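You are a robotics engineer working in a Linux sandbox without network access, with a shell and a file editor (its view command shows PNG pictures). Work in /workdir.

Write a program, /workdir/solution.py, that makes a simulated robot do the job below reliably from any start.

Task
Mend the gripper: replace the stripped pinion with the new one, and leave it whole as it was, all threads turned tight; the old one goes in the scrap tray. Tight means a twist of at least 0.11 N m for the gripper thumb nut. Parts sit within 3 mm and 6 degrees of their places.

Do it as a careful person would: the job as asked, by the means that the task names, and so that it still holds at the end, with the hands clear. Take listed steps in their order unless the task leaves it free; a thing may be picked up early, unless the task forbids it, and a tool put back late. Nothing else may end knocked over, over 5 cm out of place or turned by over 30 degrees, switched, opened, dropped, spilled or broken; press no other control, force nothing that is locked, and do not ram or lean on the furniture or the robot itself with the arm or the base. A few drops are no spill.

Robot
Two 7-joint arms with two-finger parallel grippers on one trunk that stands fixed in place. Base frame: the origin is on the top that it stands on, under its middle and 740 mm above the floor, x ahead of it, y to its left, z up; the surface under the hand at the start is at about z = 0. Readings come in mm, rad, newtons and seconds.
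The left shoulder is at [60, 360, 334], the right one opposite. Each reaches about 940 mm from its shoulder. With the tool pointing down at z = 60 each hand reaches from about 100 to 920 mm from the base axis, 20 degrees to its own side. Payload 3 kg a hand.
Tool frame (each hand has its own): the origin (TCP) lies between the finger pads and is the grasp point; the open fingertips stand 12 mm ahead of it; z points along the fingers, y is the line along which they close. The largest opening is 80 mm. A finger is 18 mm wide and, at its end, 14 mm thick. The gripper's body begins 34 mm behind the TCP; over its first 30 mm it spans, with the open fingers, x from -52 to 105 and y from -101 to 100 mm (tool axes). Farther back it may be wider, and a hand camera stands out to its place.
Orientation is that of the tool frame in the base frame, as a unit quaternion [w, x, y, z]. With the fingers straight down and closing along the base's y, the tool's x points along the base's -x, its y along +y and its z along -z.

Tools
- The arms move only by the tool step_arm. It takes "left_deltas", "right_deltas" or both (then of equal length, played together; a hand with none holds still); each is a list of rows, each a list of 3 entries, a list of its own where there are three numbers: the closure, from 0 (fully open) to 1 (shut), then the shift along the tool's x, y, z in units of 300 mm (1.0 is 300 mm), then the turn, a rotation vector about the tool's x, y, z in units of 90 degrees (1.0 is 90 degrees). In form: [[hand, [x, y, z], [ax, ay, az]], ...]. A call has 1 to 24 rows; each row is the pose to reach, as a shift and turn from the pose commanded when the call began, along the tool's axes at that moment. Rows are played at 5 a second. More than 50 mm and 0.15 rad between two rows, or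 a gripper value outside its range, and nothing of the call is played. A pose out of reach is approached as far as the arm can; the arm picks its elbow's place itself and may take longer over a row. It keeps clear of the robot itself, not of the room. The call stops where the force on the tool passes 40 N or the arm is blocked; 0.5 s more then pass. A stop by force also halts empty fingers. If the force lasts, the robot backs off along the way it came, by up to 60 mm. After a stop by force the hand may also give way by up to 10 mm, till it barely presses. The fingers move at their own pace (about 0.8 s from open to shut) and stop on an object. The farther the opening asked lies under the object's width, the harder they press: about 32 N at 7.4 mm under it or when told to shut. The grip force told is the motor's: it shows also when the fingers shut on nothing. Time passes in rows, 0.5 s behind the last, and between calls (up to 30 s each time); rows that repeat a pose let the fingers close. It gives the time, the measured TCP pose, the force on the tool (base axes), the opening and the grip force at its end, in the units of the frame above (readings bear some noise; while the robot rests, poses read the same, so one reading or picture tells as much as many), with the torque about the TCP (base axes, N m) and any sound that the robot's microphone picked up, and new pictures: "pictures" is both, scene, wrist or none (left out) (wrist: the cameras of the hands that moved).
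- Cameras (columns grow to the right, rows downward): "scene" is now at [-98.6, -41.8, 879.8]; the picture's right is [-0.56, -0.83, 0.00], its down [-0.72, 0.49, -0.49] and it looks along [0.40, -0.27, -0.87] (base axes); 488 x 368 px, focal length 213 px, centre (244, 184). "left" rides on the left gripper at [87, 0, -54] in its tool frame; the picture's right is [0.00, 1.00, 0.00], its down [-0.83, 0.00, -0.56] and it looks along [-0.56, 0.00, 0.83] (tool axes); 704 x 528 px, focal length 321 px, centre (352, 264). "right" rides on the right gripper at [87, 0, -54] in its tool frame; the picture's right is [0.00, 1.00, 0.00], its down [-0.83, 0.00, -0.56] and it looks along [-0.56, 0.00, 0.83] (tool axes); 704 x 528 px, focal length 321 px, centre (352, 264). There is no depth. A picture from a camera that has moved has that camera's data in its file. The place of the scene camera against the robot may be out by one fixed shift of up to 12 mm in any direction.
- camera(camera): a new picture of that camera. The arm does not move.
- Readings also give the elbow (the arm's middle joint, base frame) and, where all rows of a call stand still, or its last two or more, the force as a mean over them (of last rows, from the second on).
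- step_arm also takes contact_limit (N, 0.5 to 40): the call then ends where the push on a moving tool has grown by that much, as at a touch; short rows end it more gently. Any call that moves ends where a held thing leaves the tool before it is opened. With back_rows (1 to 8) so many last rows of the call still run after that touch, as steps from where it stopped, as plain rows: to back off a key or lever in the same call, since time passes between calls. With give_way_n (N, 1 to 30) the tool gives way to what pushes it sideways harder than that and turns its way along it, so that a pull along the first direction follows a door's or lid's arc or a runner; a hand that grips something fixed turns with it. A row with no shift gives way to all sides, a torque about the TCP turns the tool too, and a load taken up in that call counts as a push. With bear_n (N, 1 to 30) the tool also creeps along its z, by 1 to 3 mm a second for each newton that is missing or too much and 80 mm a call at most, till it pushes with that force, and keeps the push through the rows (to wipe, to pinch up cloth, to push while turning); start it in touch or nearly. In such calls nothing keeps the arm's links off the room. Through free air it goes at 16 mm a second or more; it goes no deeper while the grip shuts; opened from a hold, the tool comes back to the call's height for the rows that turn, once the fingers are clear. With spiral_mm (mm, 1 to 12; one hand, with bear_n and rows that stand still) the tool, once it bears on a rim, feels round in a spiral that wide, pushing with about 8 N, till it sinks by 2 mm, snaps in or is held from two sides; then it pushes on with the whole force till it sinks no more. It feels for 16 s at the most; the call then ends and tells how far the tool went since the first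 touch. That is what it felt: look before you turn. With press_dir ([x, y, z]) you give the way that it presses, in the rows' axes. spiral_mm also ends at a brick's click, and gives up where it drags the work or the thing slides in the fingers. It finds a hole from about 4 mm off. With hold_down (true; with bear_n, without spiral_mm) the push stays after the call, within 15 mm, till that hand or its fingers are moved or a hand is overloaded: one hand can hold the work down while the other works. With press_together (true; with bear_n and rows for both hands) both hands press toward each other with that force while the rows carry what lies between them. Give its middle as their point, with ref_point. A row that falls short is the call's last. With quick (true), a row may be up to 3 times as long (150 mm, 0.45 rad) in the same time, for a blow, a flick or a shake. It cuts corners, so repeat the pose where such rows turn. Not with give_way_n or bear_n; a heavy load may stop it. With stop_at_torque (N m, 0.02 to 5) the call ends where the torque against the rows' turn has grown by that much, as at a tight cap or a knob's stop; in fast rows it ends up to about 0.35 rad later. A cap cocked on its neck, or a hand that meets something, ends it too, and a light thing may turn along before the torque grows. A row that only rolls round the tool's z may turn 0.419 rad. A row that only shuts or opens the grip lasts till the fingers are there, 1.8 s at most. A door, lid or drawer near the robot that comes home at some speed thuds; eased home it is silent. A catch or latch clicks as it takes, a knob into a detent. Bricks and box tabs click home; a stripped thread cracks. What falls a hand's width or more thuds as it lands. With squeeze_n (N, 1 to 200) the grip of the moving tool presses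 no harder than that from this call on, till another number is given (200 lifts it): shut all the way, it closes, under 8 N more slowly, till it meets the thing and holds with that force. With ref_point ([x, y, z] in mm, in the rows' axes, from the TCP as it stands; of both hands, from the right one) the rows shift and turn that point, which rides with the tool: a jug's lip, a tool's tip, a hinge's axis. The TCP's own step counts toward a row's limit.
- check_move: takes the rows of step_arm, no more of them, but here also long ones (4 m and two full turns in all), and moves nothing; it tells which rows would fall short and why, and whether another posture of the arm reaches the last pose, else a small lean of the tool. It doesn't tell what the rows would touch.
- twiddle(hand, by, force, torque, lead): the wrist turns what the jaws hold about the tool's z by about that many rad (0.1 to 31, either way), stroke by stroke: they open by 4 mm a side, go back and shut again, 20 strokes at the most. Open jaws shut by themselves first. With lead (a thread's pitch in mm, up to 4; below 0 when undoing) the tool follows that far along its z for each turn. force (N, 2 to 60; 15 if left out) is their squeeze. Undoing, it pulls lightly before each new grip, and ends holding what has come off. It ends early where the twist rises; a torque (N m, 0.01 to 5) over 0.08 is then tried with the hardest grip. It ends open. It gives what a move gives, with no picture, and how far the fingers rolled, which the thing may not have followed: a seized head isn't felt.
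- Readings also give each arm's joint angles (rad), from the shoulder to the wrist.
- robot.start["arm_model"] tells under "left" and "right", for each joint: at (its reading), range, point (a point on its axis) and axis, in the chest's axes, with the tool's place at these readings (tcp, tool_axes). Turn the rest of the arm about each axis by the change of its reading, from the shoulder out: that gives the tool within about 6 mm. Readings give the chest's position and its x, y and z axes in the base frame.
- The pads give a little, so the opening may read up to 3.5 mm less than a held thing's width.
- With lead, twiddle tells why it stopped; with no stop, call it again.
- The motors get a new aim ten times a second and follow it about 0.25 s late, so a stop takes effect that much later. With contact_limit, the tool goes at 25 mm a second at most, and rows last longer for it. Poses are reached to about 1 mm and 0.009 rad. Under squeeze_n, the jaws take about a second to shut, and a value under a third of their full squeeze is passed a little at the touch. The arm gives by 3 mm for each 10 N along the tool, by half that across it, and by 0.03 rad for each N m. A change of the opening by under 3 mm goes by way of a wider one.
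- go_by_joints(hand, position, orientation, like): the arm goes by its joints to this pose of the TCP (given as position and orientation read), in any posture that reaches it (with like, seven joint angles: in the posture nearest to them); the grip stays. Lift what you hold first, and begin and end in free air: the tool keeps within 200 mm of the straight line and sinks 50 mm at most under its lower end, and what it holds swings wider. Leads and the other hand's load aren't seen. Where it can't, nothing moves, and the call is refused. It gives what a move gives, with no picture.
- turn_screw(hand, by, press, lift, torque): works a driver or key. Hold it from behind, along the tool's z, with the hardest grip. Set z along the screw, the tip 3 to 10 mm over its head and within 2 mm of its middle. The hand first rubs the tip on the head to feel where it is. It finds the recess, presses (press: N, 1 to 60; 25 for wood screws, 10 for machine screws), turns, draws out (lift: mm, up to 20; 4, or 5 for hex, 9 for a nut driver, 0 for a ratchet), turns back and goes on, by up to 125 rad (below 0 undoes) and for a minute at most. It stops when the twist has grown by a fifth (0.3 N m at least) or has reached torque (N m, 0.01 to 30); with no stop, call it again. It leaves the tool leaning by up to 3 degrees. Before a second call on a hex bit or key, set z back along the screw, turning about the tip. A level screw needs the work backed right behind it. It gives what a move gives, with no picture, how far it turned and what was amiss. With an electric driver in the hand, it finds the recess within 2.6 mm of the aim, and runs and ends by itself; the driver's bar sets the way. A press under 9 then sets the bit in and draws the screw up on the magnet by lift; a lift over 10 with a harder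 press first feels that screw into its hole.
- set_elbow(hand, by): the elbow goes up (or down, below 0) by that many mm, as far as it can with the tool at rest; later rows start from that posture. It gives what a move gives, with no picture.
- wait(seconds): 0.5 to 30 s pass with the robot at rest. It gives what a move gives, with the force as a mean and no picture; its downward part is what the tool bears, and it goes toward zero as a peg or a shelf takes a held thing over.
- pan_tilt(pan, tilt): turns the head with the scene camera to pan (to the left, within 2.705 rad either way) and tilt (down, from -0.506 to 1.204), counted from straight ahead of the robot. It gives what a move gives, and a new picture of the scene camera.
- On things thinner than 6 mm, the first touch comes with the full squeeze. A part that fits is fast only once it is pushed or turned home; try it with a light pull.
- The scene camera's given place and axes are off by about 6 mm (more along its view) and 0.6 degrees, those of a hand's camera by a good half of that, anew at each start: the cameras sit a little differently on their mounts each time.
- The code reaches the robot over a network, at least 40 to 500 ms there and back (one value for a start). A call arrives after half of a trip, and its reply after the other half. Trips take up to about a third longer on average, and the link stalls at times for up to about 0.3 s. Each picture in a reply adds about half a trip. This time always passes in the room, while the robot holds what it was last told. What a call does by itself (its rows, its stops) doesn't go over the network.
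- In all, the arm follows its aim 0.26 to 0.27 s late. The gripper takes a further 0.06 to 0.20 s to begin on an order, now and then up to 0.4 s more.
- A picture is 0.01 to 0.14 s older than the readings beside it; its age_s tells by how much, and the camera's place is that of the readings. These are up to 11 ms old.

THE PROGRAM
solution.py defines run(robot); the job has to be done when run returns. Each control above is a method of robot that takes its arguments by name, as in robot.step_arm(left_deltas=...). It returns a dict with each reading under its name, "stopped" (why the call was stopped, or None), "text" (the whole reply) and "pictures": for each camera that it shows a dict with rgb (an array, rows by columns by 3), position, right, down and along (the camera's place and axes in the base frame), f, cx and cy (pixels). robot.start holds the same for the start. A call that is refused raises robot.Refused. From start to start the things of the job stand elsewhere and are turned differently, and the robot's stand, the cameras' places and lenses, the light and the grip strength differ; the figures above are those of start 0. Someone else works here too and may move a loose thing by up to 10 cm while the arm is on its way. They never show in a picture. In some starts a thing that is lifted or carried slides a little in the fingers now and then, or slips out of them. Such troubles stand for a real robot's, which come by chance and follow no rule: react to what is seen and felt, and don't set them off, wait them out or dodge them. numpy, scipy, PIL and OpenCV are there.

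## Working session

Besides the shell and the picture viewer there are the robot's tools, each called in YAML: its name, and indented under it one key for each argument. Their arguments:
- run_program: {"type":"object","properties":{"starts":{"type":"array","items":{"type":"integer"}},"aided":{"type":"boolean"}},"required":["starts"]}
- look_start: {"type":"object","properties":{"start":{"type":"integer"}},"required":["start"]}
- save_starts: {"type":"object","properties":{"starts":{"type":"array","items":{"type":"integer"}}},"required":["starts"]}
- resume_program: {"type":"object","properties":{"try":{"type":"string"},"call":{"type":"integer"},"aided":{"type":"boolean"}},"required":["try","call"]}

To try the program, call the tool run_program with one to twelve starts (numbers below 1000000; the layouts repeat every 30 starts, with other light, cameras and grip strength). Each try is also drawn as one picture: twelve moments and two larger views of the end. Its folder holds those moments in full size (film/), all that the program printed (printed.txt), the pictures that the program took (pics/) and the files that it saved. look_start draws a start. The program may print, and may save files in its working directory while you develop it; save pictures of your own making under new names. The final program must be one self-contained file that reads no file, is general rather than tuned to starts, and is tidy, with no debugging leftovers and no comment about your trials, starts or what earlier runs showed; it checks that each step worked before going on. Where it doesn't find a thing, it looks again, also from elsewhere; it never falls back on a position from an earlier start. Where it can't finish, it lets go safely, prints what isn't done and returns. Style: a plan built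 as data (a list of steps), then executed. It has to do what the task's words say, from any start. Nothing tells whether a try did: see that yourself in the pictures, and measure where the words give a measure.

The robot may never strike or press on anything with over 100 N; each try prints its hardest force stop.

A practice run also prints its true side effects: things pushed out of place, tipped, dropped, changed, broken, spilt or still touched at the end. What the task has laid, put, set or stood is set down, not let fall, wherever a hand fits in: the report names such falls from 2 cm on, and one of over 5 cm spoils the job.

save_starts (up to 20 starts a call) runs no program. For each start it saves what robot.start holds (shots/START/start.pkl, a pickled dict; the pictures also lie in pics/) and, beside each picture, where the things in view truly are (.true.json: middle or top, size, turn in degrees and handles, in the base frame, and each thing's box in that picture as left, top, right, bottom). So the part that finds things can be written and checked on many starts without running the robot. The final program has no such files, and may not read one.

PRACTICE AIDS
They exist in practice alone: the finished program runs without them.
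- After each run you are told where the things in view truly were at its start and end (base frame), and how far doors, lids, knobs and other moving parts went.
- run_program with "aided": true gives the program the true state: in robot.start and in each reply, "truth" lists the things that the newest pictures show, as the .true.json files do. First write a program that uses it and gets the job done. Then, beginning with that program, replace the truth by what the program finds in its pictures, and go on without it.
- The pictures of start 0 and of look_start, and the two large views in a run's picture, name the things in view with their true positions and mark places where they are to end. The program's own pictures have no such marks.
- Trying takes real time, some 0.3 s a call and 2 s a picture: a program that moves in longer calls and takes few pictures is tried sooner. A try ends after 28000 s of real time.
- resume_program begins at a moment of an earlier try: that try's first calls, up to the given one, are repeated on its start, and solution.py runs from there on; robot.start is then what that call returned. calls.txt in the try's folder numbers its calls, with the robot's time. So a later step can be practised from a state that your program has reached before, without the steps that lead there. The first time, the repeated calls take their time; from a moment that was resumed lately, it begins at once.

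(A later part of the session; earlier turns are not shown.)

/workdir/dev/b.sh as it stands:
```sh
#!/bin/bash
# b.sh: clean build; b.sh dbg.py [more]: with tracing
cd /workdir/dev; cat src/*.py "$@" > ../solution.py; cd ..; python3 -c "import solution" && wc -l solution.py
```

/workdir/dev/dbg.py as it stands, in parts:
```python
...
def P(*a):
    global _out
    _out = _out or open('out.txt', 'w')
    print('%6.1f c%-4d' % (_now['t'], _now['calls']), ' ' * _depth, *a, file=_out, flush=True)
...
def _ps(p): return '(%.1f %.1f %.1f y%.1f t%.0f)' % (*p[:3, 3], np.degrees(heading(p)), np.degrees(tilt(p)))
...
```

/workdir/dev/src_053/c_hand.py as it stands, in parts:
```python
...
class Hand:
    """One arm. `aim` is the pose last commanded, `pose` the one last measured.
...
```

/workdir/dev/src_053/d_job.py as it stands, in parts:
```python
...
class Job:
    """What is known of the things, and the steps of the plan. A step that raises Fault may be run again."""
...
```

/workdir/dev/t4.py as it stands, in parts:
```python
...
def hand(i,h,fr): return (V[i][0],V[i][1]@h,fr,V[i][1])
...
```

```bash
cd /workdir; sed -n 520,1069p dev/src/d_job.py
```

```text
    def put_down(self, receiver=None):
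        """Stand the load on a bare place of the bench, as nearly upright as the hand can lean."""
        hand, part = self.hand, self.hand.load
        length, _, axis = hand.hold[:3, :3].T
        upright = np.arctan(length[2] / length[0]) if part is self.bridge else np.arctan2(axis[0], -axis[2])
        pitches = dict.fromkeys(np.clip(upright, -0.45 * share, 0.75 * share) for share in (1, 0.7, 0))
        for pitch, spot in product(pitches, self.spots(part, receiver or self.worker)):
            goal = self.choose([hand.standing(spot, yaw, pitch) for yaw in np.arange(16) * PI / 8], hand.held + 12, margin=15)
            if goal is not None:
                self.travel(self.hover(goal))
                self.check_hold(hand.look())
                self.bad_spots.append(spot)
                self.lower(hand.standing(spot, heading(goal), pitch))
                self.bad_spots.pop()
                part.known = False
                if abs(axis[1]) > 0.7:
                    self.topple(part)
                elif tilt(part.pose) < 0.06:
                    part.pose = flat(*part.pose[:2, 3], 0, heading(part.pose))
                    part.known = self.track(part, hand.look())
                return
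        self.bad_spots.clear()
        raise Fault(f'there is no room for the {part.name}')

    def topple(self, part):
        """Tip over a part that has just been stood on its edge, with a fingertip at its top."""
        x, y, z = carry(part.pose, part.shape.middle)
        beside = pointing((x, y, 2 * z + 5), heading(self.hand.aim))
        for pose in (raised(beside, 25), beside, beside @ frame((0, 36, 0))):
            self.hand.go(pose, 50, pace=5, contact_limit=5)
        self.rise()

    def other_hand(self):
        return self.hands[self.hand is self.hands[0]]

    def seize(self, part):
        """Pick up a loose part with the hand that is at work, or else with the other one."""
        self.locate(part)
        if part is self.bridge and part is not self.hand.load and self.under_pad(part):
            part.known = False
            self.make_room()
        if not self.pick_up(part):
            self.use(self.other_hand())
            if not self.pick_up(part):
                part.known = False
                x, y, z = carry(inv(self.housing.pose) @ part.pose, part.shape.middle)
                if z > 35 or abs(x) < 70 and abs(y) < 30:
                    self.make_room()
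                elif np.hypot(x, y) < 150:
                    self.draw_housing_from(part)
                raise Fault(f'the {part.name} cannot be picked up')

    def fetch(self, part):
        """Get a loose part into the working hand, held square. The other hand may have to bring it."""
        for _ in range(6):
            self.seize(part)
            if self.held_square() and tilt(part.pose) < 0.01 and self.hand is self.worker:
                return
            if tilt(part.pose) < 0.01:
                self.bad_spots.append(part.pose)
            self.put_down()
            self.use(self.worker)
        raise Fault(f'the {part.name} cannot be stood upright')

    def put_in(self, part):
        """Lower the held part onto its seat, feeling round for it if it does not go in at once."""
        hand = self.hand

        def upright(turn):
            seat = self.housing.pose @ part.seat @ turn
            tool = pointing((0, 0, 0), heading(seat @ inv(hand.hold)))
            return frame(seat[:3, 3] - carry(tool, hand.hold[:3, 3])) @ tool

        def short():
            return (hand.pose @ hand.hold)[2, 3] - part.seat[2, 3]

        for width in (1.0, 1.6, 2.4):
            goal, view = self.approach_housing(lambda: self.between_jaws(part, map(upright, part.turns())),
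                                               like=part.as_before(self.housing.pose @ part.seat))
            self.check_hold(view)
            if tilt(hand.hold @ pointing((0, 0, 0), 0)) > 0.07:
                raise Fault(f'the {part.name} has tipped in the fingers')
            goal = min(map(upright, part.turns()), key=lambda tool: norm(rotvec(inv(goal) @ tool)))
            above = raised(goal, part.lead_in + 5)
            hand.go(above, pace=15)
            hand.settle(above)
            hand.go(raised(hand.aim, -part.lead_in - 9), pace=2.5, contact_limit=3)
            for _ in range(3):
                if short() > 2:
                    hand.rub(goal, width, part.twist * np.sqrt(width))
            if short() <= 3.2:
                self.let_go()
                part.fitted = True
                return
            hand.go(raised(hand.aim, above[2, 3] - hand.aim[2, 3]), pace=3)
            hand.go(self.hover(goal), pace=15)
        raise Fault(f'the {part.name} does not go onto its seat')

    def check_seat(self, part, view):
        """How high the view shows the part over its seat; None if it does not show it there."""
        seat = self.housing.pose @ part.seat
        freedom = (0.3, 0.3, 6, 0, 0, 0.1 if part.shape.period else 0)
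        match = best([fit([view], part.shape, raised(seat, dz), freedom) for dz in (-4, 2)])
        return match.pose[2, 3] - seat[2, 3] if match.good else None

    def housing_views(self):
        """Views from over the housing's middle: along the bridge, and then at more and more of a slant to it."""
        def goals():
            return [self.housing.pose @ pointing((0, 0, HOVER), yaw + side) for yaw in slants for side in (PI / 2, -PI / 2)]

        for slants in ((0, 0.3, -0.3), (0.5,), (-0.5,), (0.9, -0.9), (1.5,)):
            goal, view = self.approach(self.housing, goals, Hand.OPEN, without=[self.housing])
            if goal is not None:
                yield view

    # ---- Jaws

    def jaw_places(self):
        """How far out each jaw stands on its track."""
        places = [None, None]
        for view in self.housing_views():
            for k, jaw in enumerate(self.jaws):
                track = self.housing.pose @ jaw.seat
                matches = [fit([view], JAW, track @ frame((x, 0, 0)), (3, 0.5, 0, 0, 0, 0), NEAR[1:], track)
                           for x in (0, -3, 3, -6, 6, -10, 10, 14)]
                matches = [match for match in matches if match.good and view.share(PAD, match.pose) > PAD.fair]
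                if matches and places[k] is None:
                    places[k] = (inv(track) @ best(matches).pose)[0, 3]
            if None not in places:
                self.places = np.array(places)
                return self.places
        raise Fault('the jaws are not to be made out')

    def shift_jaw(self, k, by):
        """Slide a jaw outward by so much. Tells whether the hand reaches it."""
        hand, jaw = self.hand, self.jaws[k]

        def goals():
            return self.untried(self.housing.pose @ jaw.seat @ pointing((41 + self.places[k], 0, JAW_TOP - 3), yaw, pitch)
                                for yaw in (0, PI) for pitch in (0, 0.2, -0.2))

        goal, _ = self.approach(self.housing, goals, jaw.opening, without=[self.housing])
        if goal is None:
            return False
        self.bad_grips.append(goal)
        self.descend(goal, 20)
        hand.close_on(jaw)
        move = frame(by * (self.housing.pose @ jaw.seat)[:3, 0])
        end = move @ hand.pose
        hand.go(move @ hand.aim, pace=1.5)
        hand.settle(end)
        hand.go(opening=jaw.opening)
        self.rise()
        self.bad_grips.pop()
        return True

    def under_pad(self, part):
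        """Tells whether the part lies so close to a jaw that it would lift it by its pad."""
        x, y, z = carry(inv(self.housing.pose) @ part.pose, part.shape.points).T
        return self.places.mean() < SPREAD / 2 and ((abs(abs(x) - 38) < 6) & (abs(y) < 12) & (z > 40) & (z < 75)).any()

    def make_room(self):
        """Slide the jaws apart, to get at a part between them; or back, if they are apart already."""
        self.use(self.worker)
        aim = SPREAD if self.jaw_places().mean() < SPREAD / 2 else 0
        for k in (0, 1):
            if abs(aim - self.places[k]) > 3 and self.shift_jaw(k, aim - self.places[k]):
                self.jaw_places()

    # ---- The housing's place

    def roomiest(self, poses, shunned=None):
        """Of these poses of the housing, the one that leaves the hand most room at the nuts, and at a shunned part."""
        hand, tops = self.hand, self.obstacles([self.housing])
        near = tops[norm(tops[:, :2] - poses[0][:2, 3], axis=1) < 220, :2]

        def cost(pose):
            nuts = [carry(pose @ nut.seat, (0, 0, 12)) for nut in self.nuts]
            cramped = sum(max(250 - arm.polar(nut)[0], 0) for arm in self.hands for nut in nuts)
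            stretched = sum(max(hand.polar(nut)[0] - 730, 0) for nut in nuts)
            hindered = sum(hand.clearance(pointing(nut, hand.easy_yaw(nut) + yaw), 31, tops) < 12
                           for nut in nuts for yaw in np.arange(-6, 7) * 0.4)
            gap = norm(carry(pose, HOUSING_TOPS)[:, None, :2] - near, axis=2).min(initial=20)
            berth = apart(pose, shunned.pose) if shunned else 0
            return cramped + stretched + 6 * hindered - 5 * gap - 2 * berth + 0.6 * apart(pose, self.home)

        return min(poses, key=cost)

    def slide_housing(self, place):
        """Slide the housing over the bench by its bridge, or else by an ear. Tells whether the hand reaches that."""
        hand, housing, part = self.hand, self.housing, self.bridge if self.bridge.fitted else self.ear

        def goals():
            handles = zip(*(part.handles(raised(pose @ part.seat, 1.5)) for pose in (housing.pose, place)))
            return self.untried(start for start, end in handles if self.choose([end], part.opening, [housing]) is not None)

        goal, _ = self.approach(housing, goals, part.opening, without=[housing])
        if goal is None:
            return False
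        self.bad_grips.append(goal)
        self.descend(goal, 42)
        hand.close_on(part)
        hold = inv(hand.pose) @ housing.pose
        try:
            hand.go(place @ inv(housing.pose) @ hand.aim, pace=4, contact_limit=15)
        finally:
            moved = hand.pose @ hold
            self.left_at = housing.pose = flat(*moved[:2, 3], 0, heading(moved))
        hand.go(opening=part.opening)
        self.rise()
        self.bad_grips.pop()
        return True

    def draw_housing_from(self, part):
        """Slide the housing away from a part that lies on the bench beside it."""
        self.use(self.worker)
        self.slide_housing(self.roomiest([flat(x, y, 0) @ self.housing.pose for x, y in circle(80)], part))

    def bring_housing(self, whereto, shift, turn):
        """Bring the housing that near to the pose that `whereto` gives, as far as the hand can.

        The work swings it about one stud; if both have moved, someone else has given it a new place.
        """
        self.use(self.worker)
        for slides_left in (3, 2, 1, 0):
            next(self.housing_views(), None)
            move = min((((self.housing.pose - self.left_at) @ nut.seat)[:3, 3] for nut in self.nuts), key=norm)
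            if norm(move) > 25:
                self.home = frame(move) @ self.home
            self.left_at, place = self.housing.pose, whereto()
            if alike(self.housing.pose, place, shift, turn) or not (slides_left and self.slide_housing(place)):
                return

    # ---- Thumb nuts

    def at_nut(self, nut):
        """Bring the open fingers round a nut on its stud. Gives the strokes that turn it."""
        hand = self.hand

        def tool(yaw, top=TIGHT_TOP):
            return pointing((*(self.housing.pose @ nut.seat)[:2, 3], top + 2), yaw)

        def grid():
            return hand.easy_yaw(tool(0)[:3, 3]) + np.arange(-12, 13) * 0.2

        _, view = self.approach_housing(lambda: [tool(yaw) for yaw in grid()], nut.opening)
        height = self.check_seat(nut, view)
        if height is None or height > 3:
            nut.fitted, nut.known, nut.pose = False, False, flat(*tool(0)[:2, 3], 0)
            raise Fault(f'the {nut.name} is not on its stud')
        top = np.clip(LOOSE_TOP + height, TIGHT_TOP, LOOSE_TOP)

        yaws, tops, now = grid(), self.obstacles([self.housing]), hand.yaw(hand.aim)
        clear = [hand.clearance(tool(yaw), nut.opening, tops) >= 12 for yaw in yaws]
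        within_reach = cache(lambda k: hand.reaches(hand.line(hand.aim, raised(tool(yaws[k]), 60)) + [raised(tool(yaws[k]), -8)]))
        spans = [range(k, k + n + 1) for n in (16, 12, 9, 7, 5, 4, 3) for k in range(len(yaws) - n)]
        for span in sorted(spans, key=lambda span: (-len(span), abs(yaws[span].mean() - now))):
            if all(clear[k] for k in span) and all(within_reach(k) for k in [span[0], span[-1], *span[1:-1]]):
                goal = tool(yaws[span].mean(), top)
                self.travel(self.hover(goal))
                self.descend(goal)
                return Strokes(hand, nut, top, yaws[span[0]], yaws[span[-1]])
        self.worker = self.other_hand()
        raise Fault(f'there is no room to turn the {nut.name}')

    def break_loose(self, strokes):
        """Start a nut with a short stroke, and see that the housing has not turned along."""
        before = heading(self.housing.pose)
        strokes.stroke(0.45, 0.08)
        if self.track(self.housing, self.hand.look()) and wrap(heading(self.housing.pose) - before) > 0.3:
            strokes.stroke(-0.45, 0.08)
            raise Fault(f'the {strokes.nut.name} does not come loose')

    def follow_swing(self, nut):
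        """Measure the housing anew, for the strokes may have swung it round the nut's stud."""
        housing, stud = self.housing, self.housing.pose @ nut.seat
        if not self.track(housing, self.hand.look()):
            self.find(housing)
        housing.pose = min((housing.pose @ turn for turn in housing.turns()), key=lambda pose: apart(pose @ nut.seat, stud))

    def unscrew(self, nut):
        """Undo a nut and lift it off."""
        strokes = self.at_nut(nut)
        self.break_loose(strokes)
        for turns in ((LOOSE_TOP - strokes.top) / LEAD + 0.5, 1, 1):
            strokes.wind(turns, 0.4)
            if strokes.is_free():
                tool = self.hand.pose
                self.lift(nut, tool @ inv(pointing((0, 0, NUT.height + 2), heading(tool) - heading(self.housing.pose))))
                self.follow_swing(nut)
                return
        raise Fault(f'the {nut.name} does not come off')

    # ---- Steps of the plan

    def survey(self):
        """Find the housing, the tray and the new pinion from above, and map the bench."""
        things = [self.housing, self.tray, self.new]
        for hand in self.hands:
            hand.go(raised(hand.aim, max(400 - hand.aim[2, 3], 0)), Hand.OPEN)
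        views = []
        for shift, yaw in ((0, 0), (-110, 0.4), (110, -0.4)):
            for hand in self.hands:
                for pitch in (0, 0.4):
                    place = (300 + abs(shift) / 3, (240 + shift) * hand.outward, 400)
                    hand.go(pointing(place, 0, pitch) @ flat(0, 0, 0, yaw))
                    views.append(hand.look())
            for thing in things:
                centre = flat(300, 0, 0) if self.housing.pose is None else self.housing.pose
                seen = [sighting for view in views for sighting in view.sightings(thing.shape)]
                thing.pose = max(seen, key=lambda s: s[0] - apart(s[1], centre) / 2000, default=(0, None))[1]
            if all(thing.pose is not None for thing in things):
                break
        else:
            raise Fault('not in sight: ' + ', '.join(thing.name for thing in things if thing.pose is None))
        self.bench = Bench(views, self.housing.pose)

        def handiness(hand):
            housing, *others = (hand.polar(thing.pose[:3, 3])[0] for thing in things)
            return -max(abs(housing - 565), 155), sum(200 < distance < 790 for distance in others), -abs(housing - 540)

        self.worker = self.handiest = max(self.hands, key=handiness)

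    def calibrate(self):
        """Measure the housing from several sides, and with it how the camera sits on the hand."""
        hand, housing = self.hand, self.housing
        if not self.track(housing, self.look_at(housing.pose[:3, 3], 210)):
            self.find(housing)
        views = [hand.look(), *self.views_of(housing.pose[:3, 3], ((190, -1.2), (HOVER, -1.2), (HOVER, 0), (HOVER, 1.2)))]
        match = fit(views, HOUSING, housing.pose, ON_LEVEL, (20, 10, 5, 3, 2, 2), calibrate=True)
        if len(views) < 3 or match.quality < HOUSING.fair + 0.1:
            raise Fault('the views of the housing do not agree')
        housing.pose, hand.mount, hand.calibrated = match.pose, match.mount, True

    def note_state(self):
        """Note how the gripper stands, so that it can be left so."""
        self.use(self.worker)
        self.jaw_homes = self.jaw_places()
        self.home = self.left_at = self.housing.pose

    def arrange(self):
        """Set the housing straight, and where the hand has room to work on it."""
        shifts = [(0, 0), *circle(20)[::2], *circle(40)]
        self.bring_housing(lambda: self.roomiest([flat(x, y, 0) @ self.home for x, y in shifts]), 12, 0.17)

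    def put_back(self):
        self.bring_housing(lambda: self.home, 2.5, 0.05)
        if not alike(self.housing.pose, self.home, 35, 0.4):
            self.worker = self.other_hand()
            raise Fault('the housing does not come back to its place')

    def restore(self, slack=1.2):
        """Bring the jaws back to their places, if the work has shifted them."""
        self.use(self.worker)
        for rounds_left in range(4, -1, -1):
            shifts = self.jaw_homes - self.jaw_places()
            if abs(shifts).max() < slack + (not rounds_left):
                self.new.seat = flat(0, 0, self.new.seat[2, 3], self.places.mean() / PITCH_RADIUS)
                return
            for k in np.argsort(-abs(shifts)):
                if not rounds_left or self.shift_jaw(k, shifts[k]):
                    break
        self.worker = self.other_hand()
        raise Fault('the jaws do not come to their places')

    def remove(self, part):
        """Get a part off the housing and onto the bench."""
        self.locate(part)
        if part.fitted:
            self.use(self.worker)
            (self.unscrew if part in self.nuts else self.take_out)(part)
            self.put_down()
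            self.locate(part)
        if part is self.hand.load or apart(part.pose, self.housing.pose) < 105:
            self.seize(part)
            self.put_down()
            self.locate(part)

    def in_tray(self, part):
        """Look whether the part lies in the tray."""
        view = self.look_at(self.tray.pose[:3, 3], 130)
        if not self.track(self.tray, view):
            self.find(self.tray)
            view = self.hand.look()
        floor = view.draw([carry(self.tray.pose, prism(oblong(50, 35), TRAY_FLOOR, 12))], fine=1) > 0
        return (floor & (view.colours[part.shape.colour] > 0)).sum() > 0.35 * view.cover(part.shape, self.tray.pose).sum()

    def scrap(self, part):
        """Take the part out and set it down in the tray; the other hand takes over if that is too far."""
        def goals():
            return [self.hand.standing(self.tray.pose @ flat(x, 0, TRAY_FLOOR), heading(self.tray.pose) + yaw, pitch)
                    for x in (0, 18, -18) for yaw in np.arange(12) * PI / 6 for pitch in (0, 0.25, -0.25)]

        if not (part.fitted or part.known) and apart(part.pose, self.tray.pose) < 150 and self.in_tray(part):
            return
        for _ in range(3):
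            self.locate(part)
            if part.fitted:
                self.use(self.worker)
                self.take_out(part)
            else:
                self.seize(part)
            goal, _ = self.approach(self.tray, goals, without=[self.tray])
            if goal is not None:
                self.lower(goal)
                part.known = False
                if self.in_tray(part):
                    return
                raise Fault(f'the {part.name} is not in the tray')
            self.use(self.other_hand())
        raise Fault(f'the {part.name} cannot be brought to the tray')

    def install(self, part):
        """Put a loose part on its seat in the housing."""
        self.locate(part)
        self.use(self.worker)
        if not part.fitted:
            self.fetch(part)
            self.put_in(part)
        if part not in self.nuts and not any(view.share(part.shape, self.housing.pose @ part.seat) > 0.4
                                             for view in self.housing_views()):
            part.fitted = part.known = False
            raise Fault(f'the {part.name} is not on its seat')

    def mesh(self, pinion):
        """Line up the jaws and put the pinion between their racks."""
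        self.remove(pinion)
        self.restore()
        self.install(pinion)
        if np.ptp(self.jaw_homes - self.jaw_places()) > 4.5:
            raise Fault('the jaws are a tooth out')

    def run_down(self, nut):
        """Screw a nut on till it is snug."""
        self.install(nut)
        snug = self.at_nut(nut).draw_up()
        self.rise()
        self.follow_swing(nut)
        if not snug:
            raise Fault(f'the {nut.name} does not draw up')

    def tighten(self, nut):
        """Give a snug nut its twist."""
        self.install(nut)
        strokes = self.at_nut(nut)
        if strokes.top > TIGHT_TOP + 1.2:
            strokes.draw_up()
        tight = strokes.wind(-2.5)
        self.rise()
        self.follow_swing(nut)
        if not tight:
            raise Fault(f'the {nut.name} does not come tight')

    def inspect(self):
        unsure = self.nuts
        for view in self.housing_views():
            heights = [self.check_seat(nut, view) for nut in unsure]
            unsure = [nut for nut, height in zip(unsure, heights) if height is None or LOOSE_TOP + height > TIGHT_TOP + 1.5]
            if not unsure:
                return
        raise Fault(f'the {unsure[0].name} is not screwed home')

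    def recover(self):
        """After a fault: empty the hand without dropping anything, and bring it into free air.

        A hand that has stood in for the handier one gives the work back.
        """
        hand = self.hand
        if hand is None:
            return
        if hand is self.worker:
            self.worker = self.handiest
        if not hand.load:
            hand.go(opening=max(hand.opening, min(hand.width + 8, Hand.OPEN)))
        height = self.hover(hand.aim)[2, 3] if hand.load else HOVER if apart(hand.aim, self.housing.pose) < 150 else 70
        if hand.aim[2, 3] < height - 1:
            ways = [hand.line(hand.aim, raised(hand.aim, height - hand.aim[2, 3]) @ frame(turn=lean), 15)
                    for lean in np.vstack([np.zeros(3), 0.2 * np.eye(3), -0.2 * np.eye(3)])]
            hand.follow(next(filter(hand.reaches, ways), ways[0]))
        if hand.load:
            if hand.swivel() > 1.3:
                self.retreat()
            self.put_down()
        self.retreat()

    def release(self):
        """The last resort: set the load down right where it is, and take the hand away."""
        hand = self.hand
        if hand.load:
            hand.go(raised(hand.aim, -hand.lowest(hand.aim) - 8), pace=2, contact_limit=2.5)
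            hand.load.known = False
            self.let_go()
        self.retreat()


ATTEMPTS = 7


def make_plan(job):
    first, second = job.nuts
    straighten = ('set the gripper straight, where the hand has room', job.arrange)
    return [('find the things on the bench', job.survey),
            ('note how the gripper stands', job.note_state),
            straighten,
            ('take off the first thumb nut', job.remove, first),
            straighten,
            ('take off the second thumb nut', job.remove, second),
            straighten,
            ('keep the jaws clear of the bridge', job.restore, 2.5),
            ('take off the bearing bridge', job.remove, job.bridge),
            straighten,
            ('put the stripped pinion in the scrap tray', job.scrap, job.old),
            ('put in the new pinion', job.mesh, job.new),
            ('put on the bearing bridge', job.install, job.bridge),
            straighten,
            ('screw on the first thumb nut', job.run_down, first),
            straighten,
            ('screw on the second thumb nut', job.run_down, second),
            straighten,
            ('tighten the first thumb nut', job.tighten, first),
            straighten,
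            ('tighten the second thumb nut', job.tighten, second),
            ('leave the jaws as they were', job.restore),
            ('check the mended gripper', job.inspect),
            ('put the gripper back in its place', job.put_back),
            ('take the hands away', job.retreat)]


def attempt(title, action, *arguments):
    """Tells whether the action went through. Whatever the trouble, the program lives on to free the hand."""
    try:
        action(*arguments)
    except Exception as trouble:
        print(f'Could not {title}: {trouble}')
        return False
    return True


def run(robot):
    job = Job(robot)
    plan = make_plan(job)
    for number, step in enumerate(plan):
        for _ in range(ATTEMPTS):
            if attempt(*step):
                break
            any(attempt('free the hand', remedy) for remedy in (job.recover, job.recover, job.recover, job.release))
        else:
            print('Not done:', '; '.join(dict.fromkeys(title for title, *_ in plan[number:])))
            return
    print('The gripper is mended, and the stripped pinion is in the scrap tray.')
```

View /workdir/runs/053_start1651/film.png

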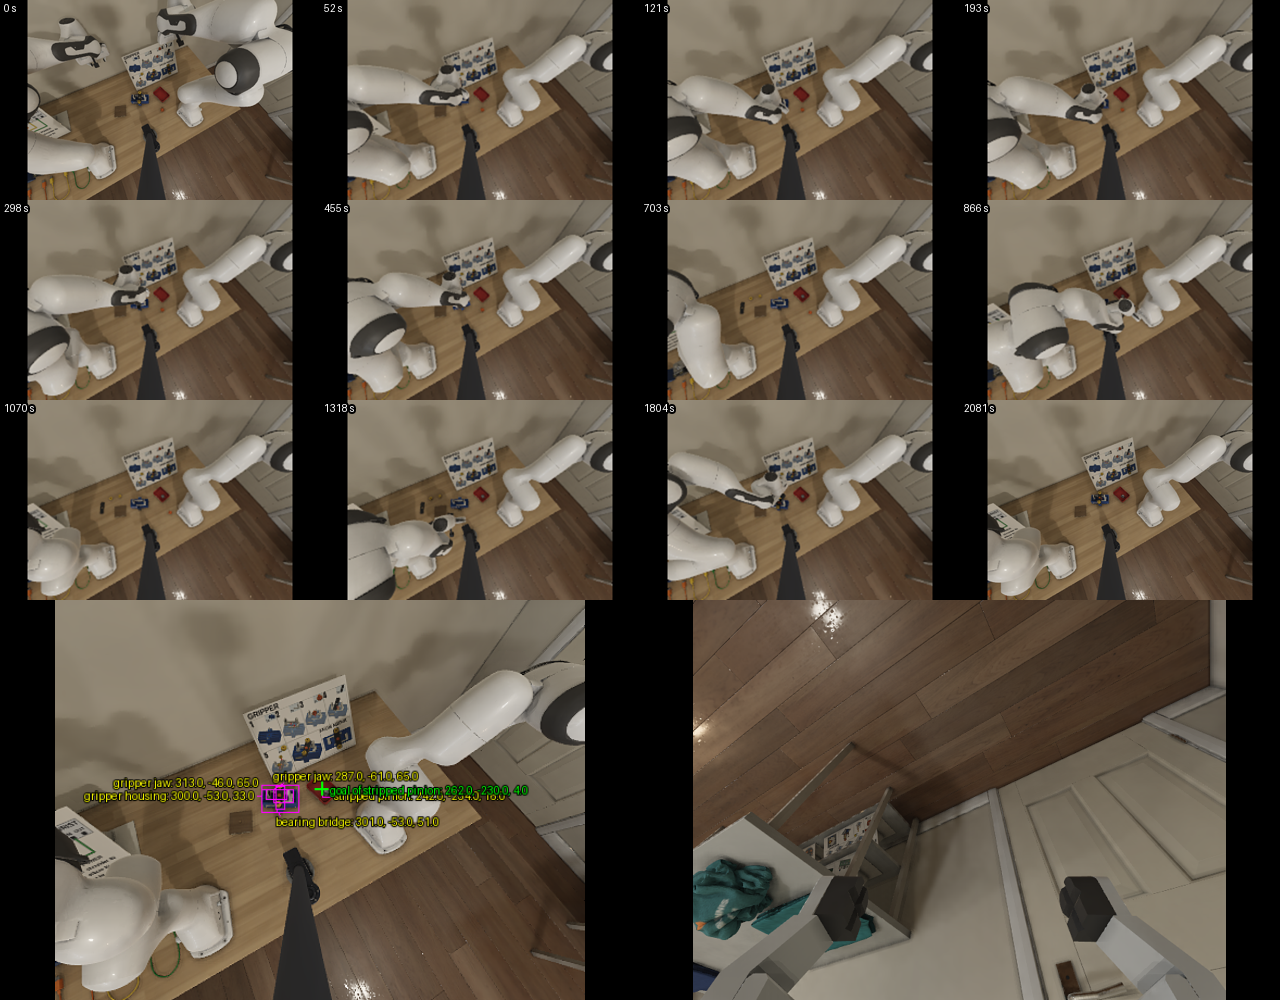

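```bash
cd /workdir; head -5 runs/053_start1651/calls.txt | cut -c1-400; grep -n -i "reach" runs/053_start1651/calls.txt | cut -c1-400 | head -20; wc runs/053_start1651/calls.txt; cat dev/dbg.py
```

```text
1 1.5 s step_arm
2 2.7 s step_arm
3 5.5 s step_arm
4 6.5 s step_arm
5 8.0 s step_arm
 1999  7996 46000 runs/053_start1651/calls.txt


# ======== development tracing
import pickle, traceback, functools
np.set_printoptions(precision=1, suppress=True, linewidth=220)
_out = None; _depth = 0; _now = dict(t=0, truth=[], q=0, n=0, calls=0); _looks = []; _job = None
def P(*a):
    global _out
    _out = _out or open('out.txt', 'w')
    print('%6.1f c%-4d' % (_now['t'], _now['calls']), ' ' * _depth, *a, file=_out, flush=True)
_NAMES = {'gripper housing': 'gripper housing', 'scrap tray': 'scrap tray', 'first thumb nut': 'gripper thumb nut', 'second thumb nut': 'gripper thumb nut',
          'bearing bridge': 'bearing bridge', 'stripped pinion': 'stripped pinion', 'new pinion': 'pinion'}
def _ps(p): return '(%.1f %.1f %.1f y%.1f t%.0f)' % (*p[:3, 3], np.degrees(heading(p)), np.degrees(tilt(p)))
def _err(thing, pose=None):
    pose = thing.pose if pose is None else pose
    c = carry(pose, (0, 0, 33 if thing.shape is HOUSING else thing.shape.height / 2))
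    ts = [t for t in _now['truth'] if t['name'] == _NAMES[thing.name]]
    if not ts: return 'notruth'
    t = min(ts, key=lambda t: norm(c - t['centre']))
    dy = np.degrees(wrap(heading(pose) - np.radians(t['yaw'] + (90 if thing.shape is BRIDGE else 0)), thing.shape.period)) if thing.shape.period else 0
    return 'err%s y%.0f T%d' % (c - t['centre'], dy, t['tilt'])
def _s(a):
    if isinstance(a, Thing): return a.name
    if isinstance(a, Hand): return a.side
    if isinstance(a, np.ndarray): return _ps(a) if a.shape == (4, 4) else str(a)
    if isinstance(a, (float, np.floating)): return '%.2f' % a
    if isinstance(a, (int, str, bool, np.bool_, type(None))): return str(a)
    if isinstance(a, tuple): return ','.join(map(_s, a))
    return '.'
def _trace(cls, name, before=True, after=None):
    f = getattr(cls, name)
    @functools.wraps(f)
    def g(self, *a, **k):
        global _depth
        head = name + ' ' + ' '.join(map(_s, a))
        if before: P(head)
        _depth += 1
        try: r = f(self, *a, **k)
        finally: _depth -= 1
        if after: P(('' if before else head) + ' ->', _s(r), after(self, *a))
        return r
    setattr(cls, name, g)
_fit = fit
def fit(*a, **k):
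    m = _fit(*a, **k); _now['q'] = m.quality; return m
_best = best
def best(ms):
    m = _best(ms); _now['q'] = m.quality; return m
_look = Hand.look
def _look2(self):
    v = _look(self); _now['truth'] = self.reply.get('truth', []); _now['n'] += 1
    p = self.reply['pictures'][self.side]
    _looks.append(dict(n=_now['n'], t=_now['t'], side=self.side, pose=self.pose, width=self.width, mount=self.mount, wood=self.wood, truth=_now['truth'], load=self.load and self.load.name, hold=self.hold,
                       housing=_job.housing.pose, parts={q.name: q.pose for q in _job.parts}, pic={**p, 'rgb': cv2.imencode('.jpg', p['rgb'], [cv2.IMWRITE_JPEG_QUALITY, 98, cv2.IMWRITE_JPEG_SAMPLING_FACTOR, cv2.IMWRITE_JPEG_SAMPLING_FACTOR_444])[1]}))
    with open('looks.pkl', 'ab') as f: pickle.dump(_looks[-1], f)
    return v
Hand.look = _look2
_q = lambda: 'q%.2f #%d' % (_now['q'], _now['n'])
def _jaws(s):
    return 'jaws' + str([round(float((inv(s.housing.pose) @ np.r_[t['centre'], 1])[0]), 1) for t in _now['truth'] if 'jaw' in t['name']])
for _n in ('remove', 'scrap', 'install', 'run_down', 'tighten', 'inspect', 'retreat', 'recover', 'release', 'find', 'fetch', 'mesh', 'topple', 'put_down', 'put_in', 'take_out', 'pick_up', 'unscrew', 'note_state', 'restore', 'shift_jaw', 'make_room', 'arrange', 'put_back', 'slide_housing'):
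    if hasattr(Job, _n): _trace(Job, _n)
_trace(Job, 'survey', after=lambda s: ' '.join(t.name[-6:] + _ps(t.pose) for t in (s.housing, s.tray, s.new)) + ' worker ' + s.worker.side)
_trace(Job, 'calibrate', after=lambda s: '%s %s %s %s %s' % (s.hand.side, _q(), s.hand.mount[:3, 3], np.degrees(rotvec(s.hand.mount)), _err(s.housing)))
_trace(Job, 'track', False, lambda s, t, v: '%s %s %s %s' % (_q(), _ps(t.pose), _err(t), _jaws(s) if t is s.housing else ''))
def _rel(s, thing):
    ts = [t for t in _now['truth'] if t['name'] == _NAMES[thing.name]]
    if not ts: return ''
    t = min(ts, key=lambda t: norm(thing.pose[:2, 3] - t['centre'][:2]))
    return 'rel%s' % carry(inv(s.housing.pose), t['centre']).round()
_trace(Job, 'examine', False, lambda s, t, p, *_: '%s %s %s %s %s' % (_q(), _ps(t.pose), _err(t), _rel(s, t), 'FITTED' * bool(t.fitted)))
_trace(Job, 'check_hold', False, lambda s, v: '%s hold%s %s' % (_q(), s.hand.hold[:3, 3], _err(s.hand.load, s.hand.pose @ s.hand.hold)))
_trace(Job, 'check_seat', False, lambda s, p, v: '%s %s' % (_q(), _err(p, s.housing.pose @ p.seat)))
_trace(Job, 'lift', False, lambda s, p, pose: 'w%.1f hold%s inhand%.0f lean%.0f' % (s.hand.width, s.hand.hold[:3, 3], 180 - np.degrees(tilt(s.hand.hold)), 180 - np.degrees(tilt(s.hand.aim))))
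_trace(Job, 'let_go', False, lambda s: '')
_trace(Job, 'jaw_places', False, lambda s: '')
_trace(Job, 'in_tray', False, lambda s, p: '')
_trace(Strokes, 'is_free', False, lambda s: 'depth %.0f' % s.depth)
_trace(Strokes, 'give_in', False, lambda s, t: 'span %.1f..%.1f depth %.0f' % (s.low, s.high, s.depth))
_trace(Strokes, 'wring', False, lambda s, t: 'n%d F%.0f z%.1f grip%.0f %s' % (len(s.twists), s.hand.push, s.hand.pose[2, 3], s.hand.reply[s.hand.side + '_grip_force'], [round(100 * t) for t in s.twists[-24:]]))
_lf = Hand.lift_force
def _lf2(self):
    f = _lf(self); P('Fz', f, 'z', self.pose[2, 3]); return f
Hand.lift_force = _lf2
_sinit = Strokes.__init__
def _sinit2(self, hand, nut, top, low, high):
    _sinit(self, hand, nut, top, low, high); P('span %.1f..%.1f' % (low, high), 'top %.1f' % top, 'z', hand.pose[2, 3])
Strokes.__init__ = _sinit2
class _Robot:
    def __init__(self, robot): self.robot = robot; self.start = robot.start; self.Refused = robot.Refused
    def check_move(self, **k):
        _now['calls'] += 1
        r = self.robot.check_move(**k)
        if 'every row is in reach' not in r['text']: P('   x', r['text'][26:150].replace('\n', ' '))
        return r
    def set_elbow(self, **k):
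        _now['calls'] += 1; j = _job.hand.joints[:3]; r = self.robot.set_elbow(**k); P('   elbow', j, r[k['hand'] + '_joint angles'][:3], r['stopped'] or ''); return r
    def go_by_joints(self, **k):
        _now['calls'] += 1; j = _job.hand.joints; r = self.robot.go_by_joints(**k); P('   joints', j, r[k['hand'] + '_joint angles'], r['stopped'] or ''); return r
    def step_arm(self, **k):
        _now['calls'] += 1
        r = self.robot.step_arm(**k); _now['t'] = r['time_s']; side = 'left' if 'left_deltas' in k else 'right'
        o = {a: b for a, b in k.items() if 'deltas' not in a and a != 'pictures'}
        snd = [l for l in r['text'].split('\n') if 'sound' in l.lower() or 'heard' in l.lower()]
        if r['stopped'] or snd or 'bear_n' in o or o.get('stop_at_torque', 0) > .15 or 'out of reach' in r['text']:
            w, x, y, z = r[side + '_orientation']
            P('   !', o, (r['stopped'] or '')[11:62], r[side + '_position'], 'yaw %.2f' % heading(frame(turn=Rotation.from_quat([x, y, z, w]).as_rotvec())), 'F', r[side + '_wrist_force'], 'w', r[side + '_grip_width'], *snd)
        return r
def _state(job):
    keep = lambda o, ks: {k: getattr(o, k) for k in ks}
    return dict(hands=[{**keep(h, ('mount', 'wood', 'calibrated', 'hold', 'held', 'aim', 'opening')), 'load': h.load and h.load.name} for h in job.hands],
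                hand=job.hand and job.hand.side, worker=job.worker and job.worker.side, housing=job.housing.pose, tray=job.tray.pose,
                parts=[keep(p, ('pose', 'seat', 'fitted', 'known', 'handle')) for p in job.parts],
                job=keep(job, ('home', 'left_at', 'jaw_homes', 'bad_spots', 'places')))
def _restore(job, run, call):
    with open(f'/workdir/runs/{run}/states.pkl', 'rb') as f:
        bench = pickle.load(f)
        while True:
            c, title, st = pickle.load(f)
            if c == call: break
    job.bench = Bench.__new__(Bench); job.bench.__dict__.update(bench)
    for h, d in zip(job.hands, st['hands']):
        h.__dict__.update(d); h.load = next((p for p in job.parts if p.name == d['load']), None)
    job.hand, job.worker = (next((h for h in job.hands if h.side == st[k]), None) for k in ('hand', 'worker'))
    job.housing.pose, job.tray.pose = st['housing'], st['tray']; job.handiest = job.worker
    for p, d in zip(job.parts, st['parts']): p.__dict__.update(d)
    job.__dict__.update(st['job']); _now['calls'] = call
    return title
def attempt(title, action, *arguments):
    if _job.bench is not None and title != 'free the hand':
        with open('states.pkl', 'ab') as f:
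            if f.tell() == 0: pickle.dump(_job.bench.__dict__, f)
            pickle.dump((_now['calls'], title, _state(_job)), f)
        P('STEP', title, _job.hand and _job.hand.joints[:3])
    try:
        action(*arguments)
    except (Fault, _job.hands[0].robot.Refused) as fault:
        print(f'Could not {title}: {str(fault)[:100]}'); P('FAULT', title, fault, _job.hand and _job.hand.joints); return False
    except Exception:
        P(traceback.format_exc()); raise
    return True
_jinit = Job.__init__
def _jinit2(self, robot):
    global _job
    _jinit(self, robot); _job = self
Job.__init__ = _jinit2
_RESUME = None
_make_plan = make_plan
def make_plan(job):
    plan = _make_plan(job)
    if _RESUME:
        titles = [t for t, *_ in plan]; first = titles.index(_restore(job, *_RESUME[:2]))
        plan = plan[first:first + _RESUME[2]]
    return plan
_run = run
def run(robot):
    _run(_Robot(robot)); P('END', 'drift', _ps(inv(_job.home) @ _job.housing.pose) if _job.home is not None else '')
```

```bash
cd /workdir; grep -v "step_arm\|check_move" runs/053_start1651/calls.txt | cut -c1-200 | head -60; echo; grep -v "step_arm\|check_move" runs/053_start1679/calls.txt | cut -c1-200 | head -60; ls runs/053_start1651/pics | wc -l
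```

```text
175 239.4 s set_elbow
275 371.0 s set_elbow
548 709.5 s go_by_joints
673 798.9 s go_by_joints
721 839.9 s set_elbow
794 887.3 s go_by_joints
938 966.5 s go_by_joints
1076 1081.6 s set_elbow
1088 1103.2 s go_by_joints
1136 1144.3 s set_elbow
1231 1184.7 s go_by_joints
1394 1331.5 s set_elbow
1429 1380.7 s set_elbow
1434 1384.8 s set_elbow
1999 2080.9 s go_by_joints

313 461.5 s set_elbow
456 624.1 s set_elbow
471 645.8 s go_by_joints
533 739.4 s set_elbow
544 757.9 s set_elbow
549 773.3 s go_by_joints
574 808.4 s set_elbow
699 978.4 s set_elbow
874 1229.5 s set_elbow
1203 1607.4 s go_by_joints
222
```

```bash
cd /workdir/dev; cat > cut.py <<'EOF'


_make_plan3 = make_plan
def make_plan(job):
    plan = _make_plan3(job)
    titles = [t for t, *_ in plan]
    return plan[:titles.index('put in the new pinion') + 1] if 'put in the new pinion' in titles else plan
_follow = Hand.follow
def _follow2(self, poses, opening=None, **o):
    a, j = self.aim, self.joints
    try:
        return _follow(self, poses, opening, **o)
    except Halt:
        P('HALT', self.side, 'from', _ps(a), 'to', _ps(poses[-1]), 'n', len(poses), 'at', _ps(self.pose), 'joints', j, '->', self.joints, o)
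        P('   TEXT', self.reply['text'][:600].replace('\n', ' | '))
        P('   STACK', [f.name for f in traceback.extract_stack() if not f.name.startswith('_') and f.name != 'g'][-8:])
        raise
Hand.follow = _follow2
_travel = Job.travel
def _travel2(self, goal, opening=None):
    r = _travel(self, goal, opening); P('travelled', _ps(goal), self.hand.joints); return r
Job.travel = _travel2
_look_at = Job.look_at
def _look_at2(self, *a, **k):
    r = _look_at(self, *a, **k); P('looked', r is not None, _ps(self.hand.aim), self.hand.joints); return r
Job.look_at = _look_at2
EOF
./b.sh dbg.py cut.py
```

```text
1985 solution.py
```

run_program:
  starts: [1651,1679,1666]
  aided: true

```text
start 1651: the program ran to its end; ended at 678 s after 497 calls; force stops 0; side effects: none; picture: runs/054_start1651/film.png
truly, at the start (base frame, mm): gripper housing middle [302.0, -53.0, 33.0], turned -117.0 degrees; gripper jaw middle [288.0, -62.0, 65.0], turned -117.0 degrees; gripper jaw middle [315.0, -45.0, 65.0], turned 63.0 degrees; pinion middle [140.0, -175.0, 12.0], turned 50.0 degrees; bearing bridge middle [302.0, -53.0, 51.0], turned -117.0 degrees; grip scrap tray top [262.0, -230.0, 4.0], turned -164.0 degrees; gripper leaflet middle [493.0, -269.0, 133.0], turned -90.0 degrees; pinion board middle [290.0, 132.0, 7.0], turned -110.0 degrees; scrap tray middle [262.0, -230.0, 12.0], turned -164.0 degrees
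truly, at the end (base frame, mm): gripper housing middle [279.0, -54.0, 33.0], turned -117.0 degrees; gripper jaw middle [266.0, -61.0, 65.0], turned -117.0 degrees; gripper jaw middle [293.0, -46.0, 65.0], turned 63.0 degrees; pinion middle [280.0, -54.0, 48.0], turned 62.0 degrees; bearing bridge middle [385.0, 254.0, 4.0], turned -113.0 degrees; stripped pinion middle [245.0, -235.0, 16.0], turned -135.0 degrees; grip scrap tray top [262.0, -230.0, 4.0], turned -164.0 degrees; scrap tray middle [262.0, -230.0, 12.0], turned -164.0 degrees; pinion board middle [290.0, 132.0, 7.0], turned -110.0 degrees; gripper leaflet middle [493.0, -269.0, 133.0], turned -90.0 degrees
The gripper is mended, and the stripped pinion is in the scrap tray.

start 1679: the program ran to its end; ended at 763 s after 532 calls; force stops 0; side effects: grip scrap tray was pushed out of place; picture: runs/054_start1679/film.png
truly, at the start (base frame, mm): gripper housing middle [177.0, -110.0, 33.0], turned -87.0 degrees; gripper jaw middle [170.0, -124.0, 65.0], turned -87.0 degrees; gripper jaw middle [185.0, -96.0, 65.0], turned 93.0 degrees; pinion middle [168.0, 152.0, 12.0], turned 56.0 degrees; bearing bridge middle [177.0, -110.0, 51.0], turned -87.0 degrees; gripper thumb nut middle [138.0, -112.0, 63.0], turned -87.0 degrees; gripper thumb nut middle [217.0, -108.0, 63.0], turned -87.0 degrees; grip scrap tray top [310.0, -110.0, 4.0], turned 65.0 degrees; gripper leaflet middle [501.0, -96.0, 133.0], turned -93.0 degrees; scrap tray middle [310.0, -110.0, 12.0], turned 65.0 degrees; pinion board middle [276.0, 178.0, 7.0], turned -112.0 degrees
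truly, at the end (base frame, mm): gripper housing middle [182.0, -87.0, 33.0], turned -86.0 degrees; gripper jaw middle [174.0, -101.0, 65.0], turned -86.0 degrees; gripper jaw middle [189.0, -73.0, 65.0], turned 94.0 degrees; pinion middle [182.0, -87.0, 48.0], turned 65.0 degrees; gripper thumb nut middle [251.0, 45.0, 8.0], turned 79.0 degrees; stripped pinion middle [343.0, 20.0, 16.0], turned -36.0 degrees; grip scrap tray top [341.0, 22.0, 4.0], turned 54.0 degrees; scrap tray middle [341.0, 22.0, 12.0], turned 54.0 degrees; pinion board middle [276.0, 178.0, 7.0], turned -112.0 degrees; gripper leaflet middle [501.0, -96.0, 133.0], turned -94.0 degrees
Could not take off the bearing bridge: the bearing bridge did not come to rest
The gripper is mended, and the stripped pinion is in the scrap tray.

start 1666: the program ran to its end; ended at 589 s after 467 calls; force stops 0; side effects: none; picture: runs/054_start1666/film.png
truly, at the start (base frame, mm): gripper housing middle [350.0, 34.0, 33.0], turned -74.0 degrees; gripper jaw middle [346.0, 19.0, 65.0], turned -74.0 degrees; gripper jaw middle [354.0, 49.0, 65.0], turned 106.0 degrees; pinion middle [404.0, 271.0, 17.0], turned 130.0 degrees; bearing bridge middle [350.0, 34.0, 51.0], turned -74.0 degrees; grip scrap tray top [292.0, -209.0, 4.0], turned -83.0 degrees; gripper leaflet middle [612.0, -17.0, 133.0], turned -88.0 degrees; scrap tray middle [292.0, -209.0, 12.0], turned -83.0 degrees; pinion board middle [348.0, 290.0, 7.0], turned -90.0 degrees
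truly, at the end (base frame, mm): gripper housing middle [350.0, 34.0, 33.0], turned -73.0 degrees; gripper jaw middle [346.0, 19.0, 65.0], turned -73.0 degrees; gripper jaw middle [355.0, 48.0, 65.0], turned 107.0 degrees; pinion middle [350.0, 34.0, 48.0], turned -136.0 degrees; bearing bridge middle [432.0, -150.0, 4.0], turned -90.0 degrees; gripper thumb nut middle [235.0, -61.0, 8.0], turned 49.0 degrees; gripper thumb nut middle [205.0, 44.0, 8.0], turned 90.0 degrees; stripped pinion middle [292.0, -191.0, 16.0], turned -56.0 degrees; grip scrap tray top [292.0, -209.0, 4.0], turned -83.0 degrees; gripper leaflet middle [612.0, -17.0, 133.0], turned -88.0 degrees; scrap tray middle [292.0, -209.0, 12.0], turned -83.0 degrees; pinion board middle [348.0, 290.0, 7.0], turned -90.0 degrees
The gripper is mended, and the stripped pinion is in the scrap tray.
```

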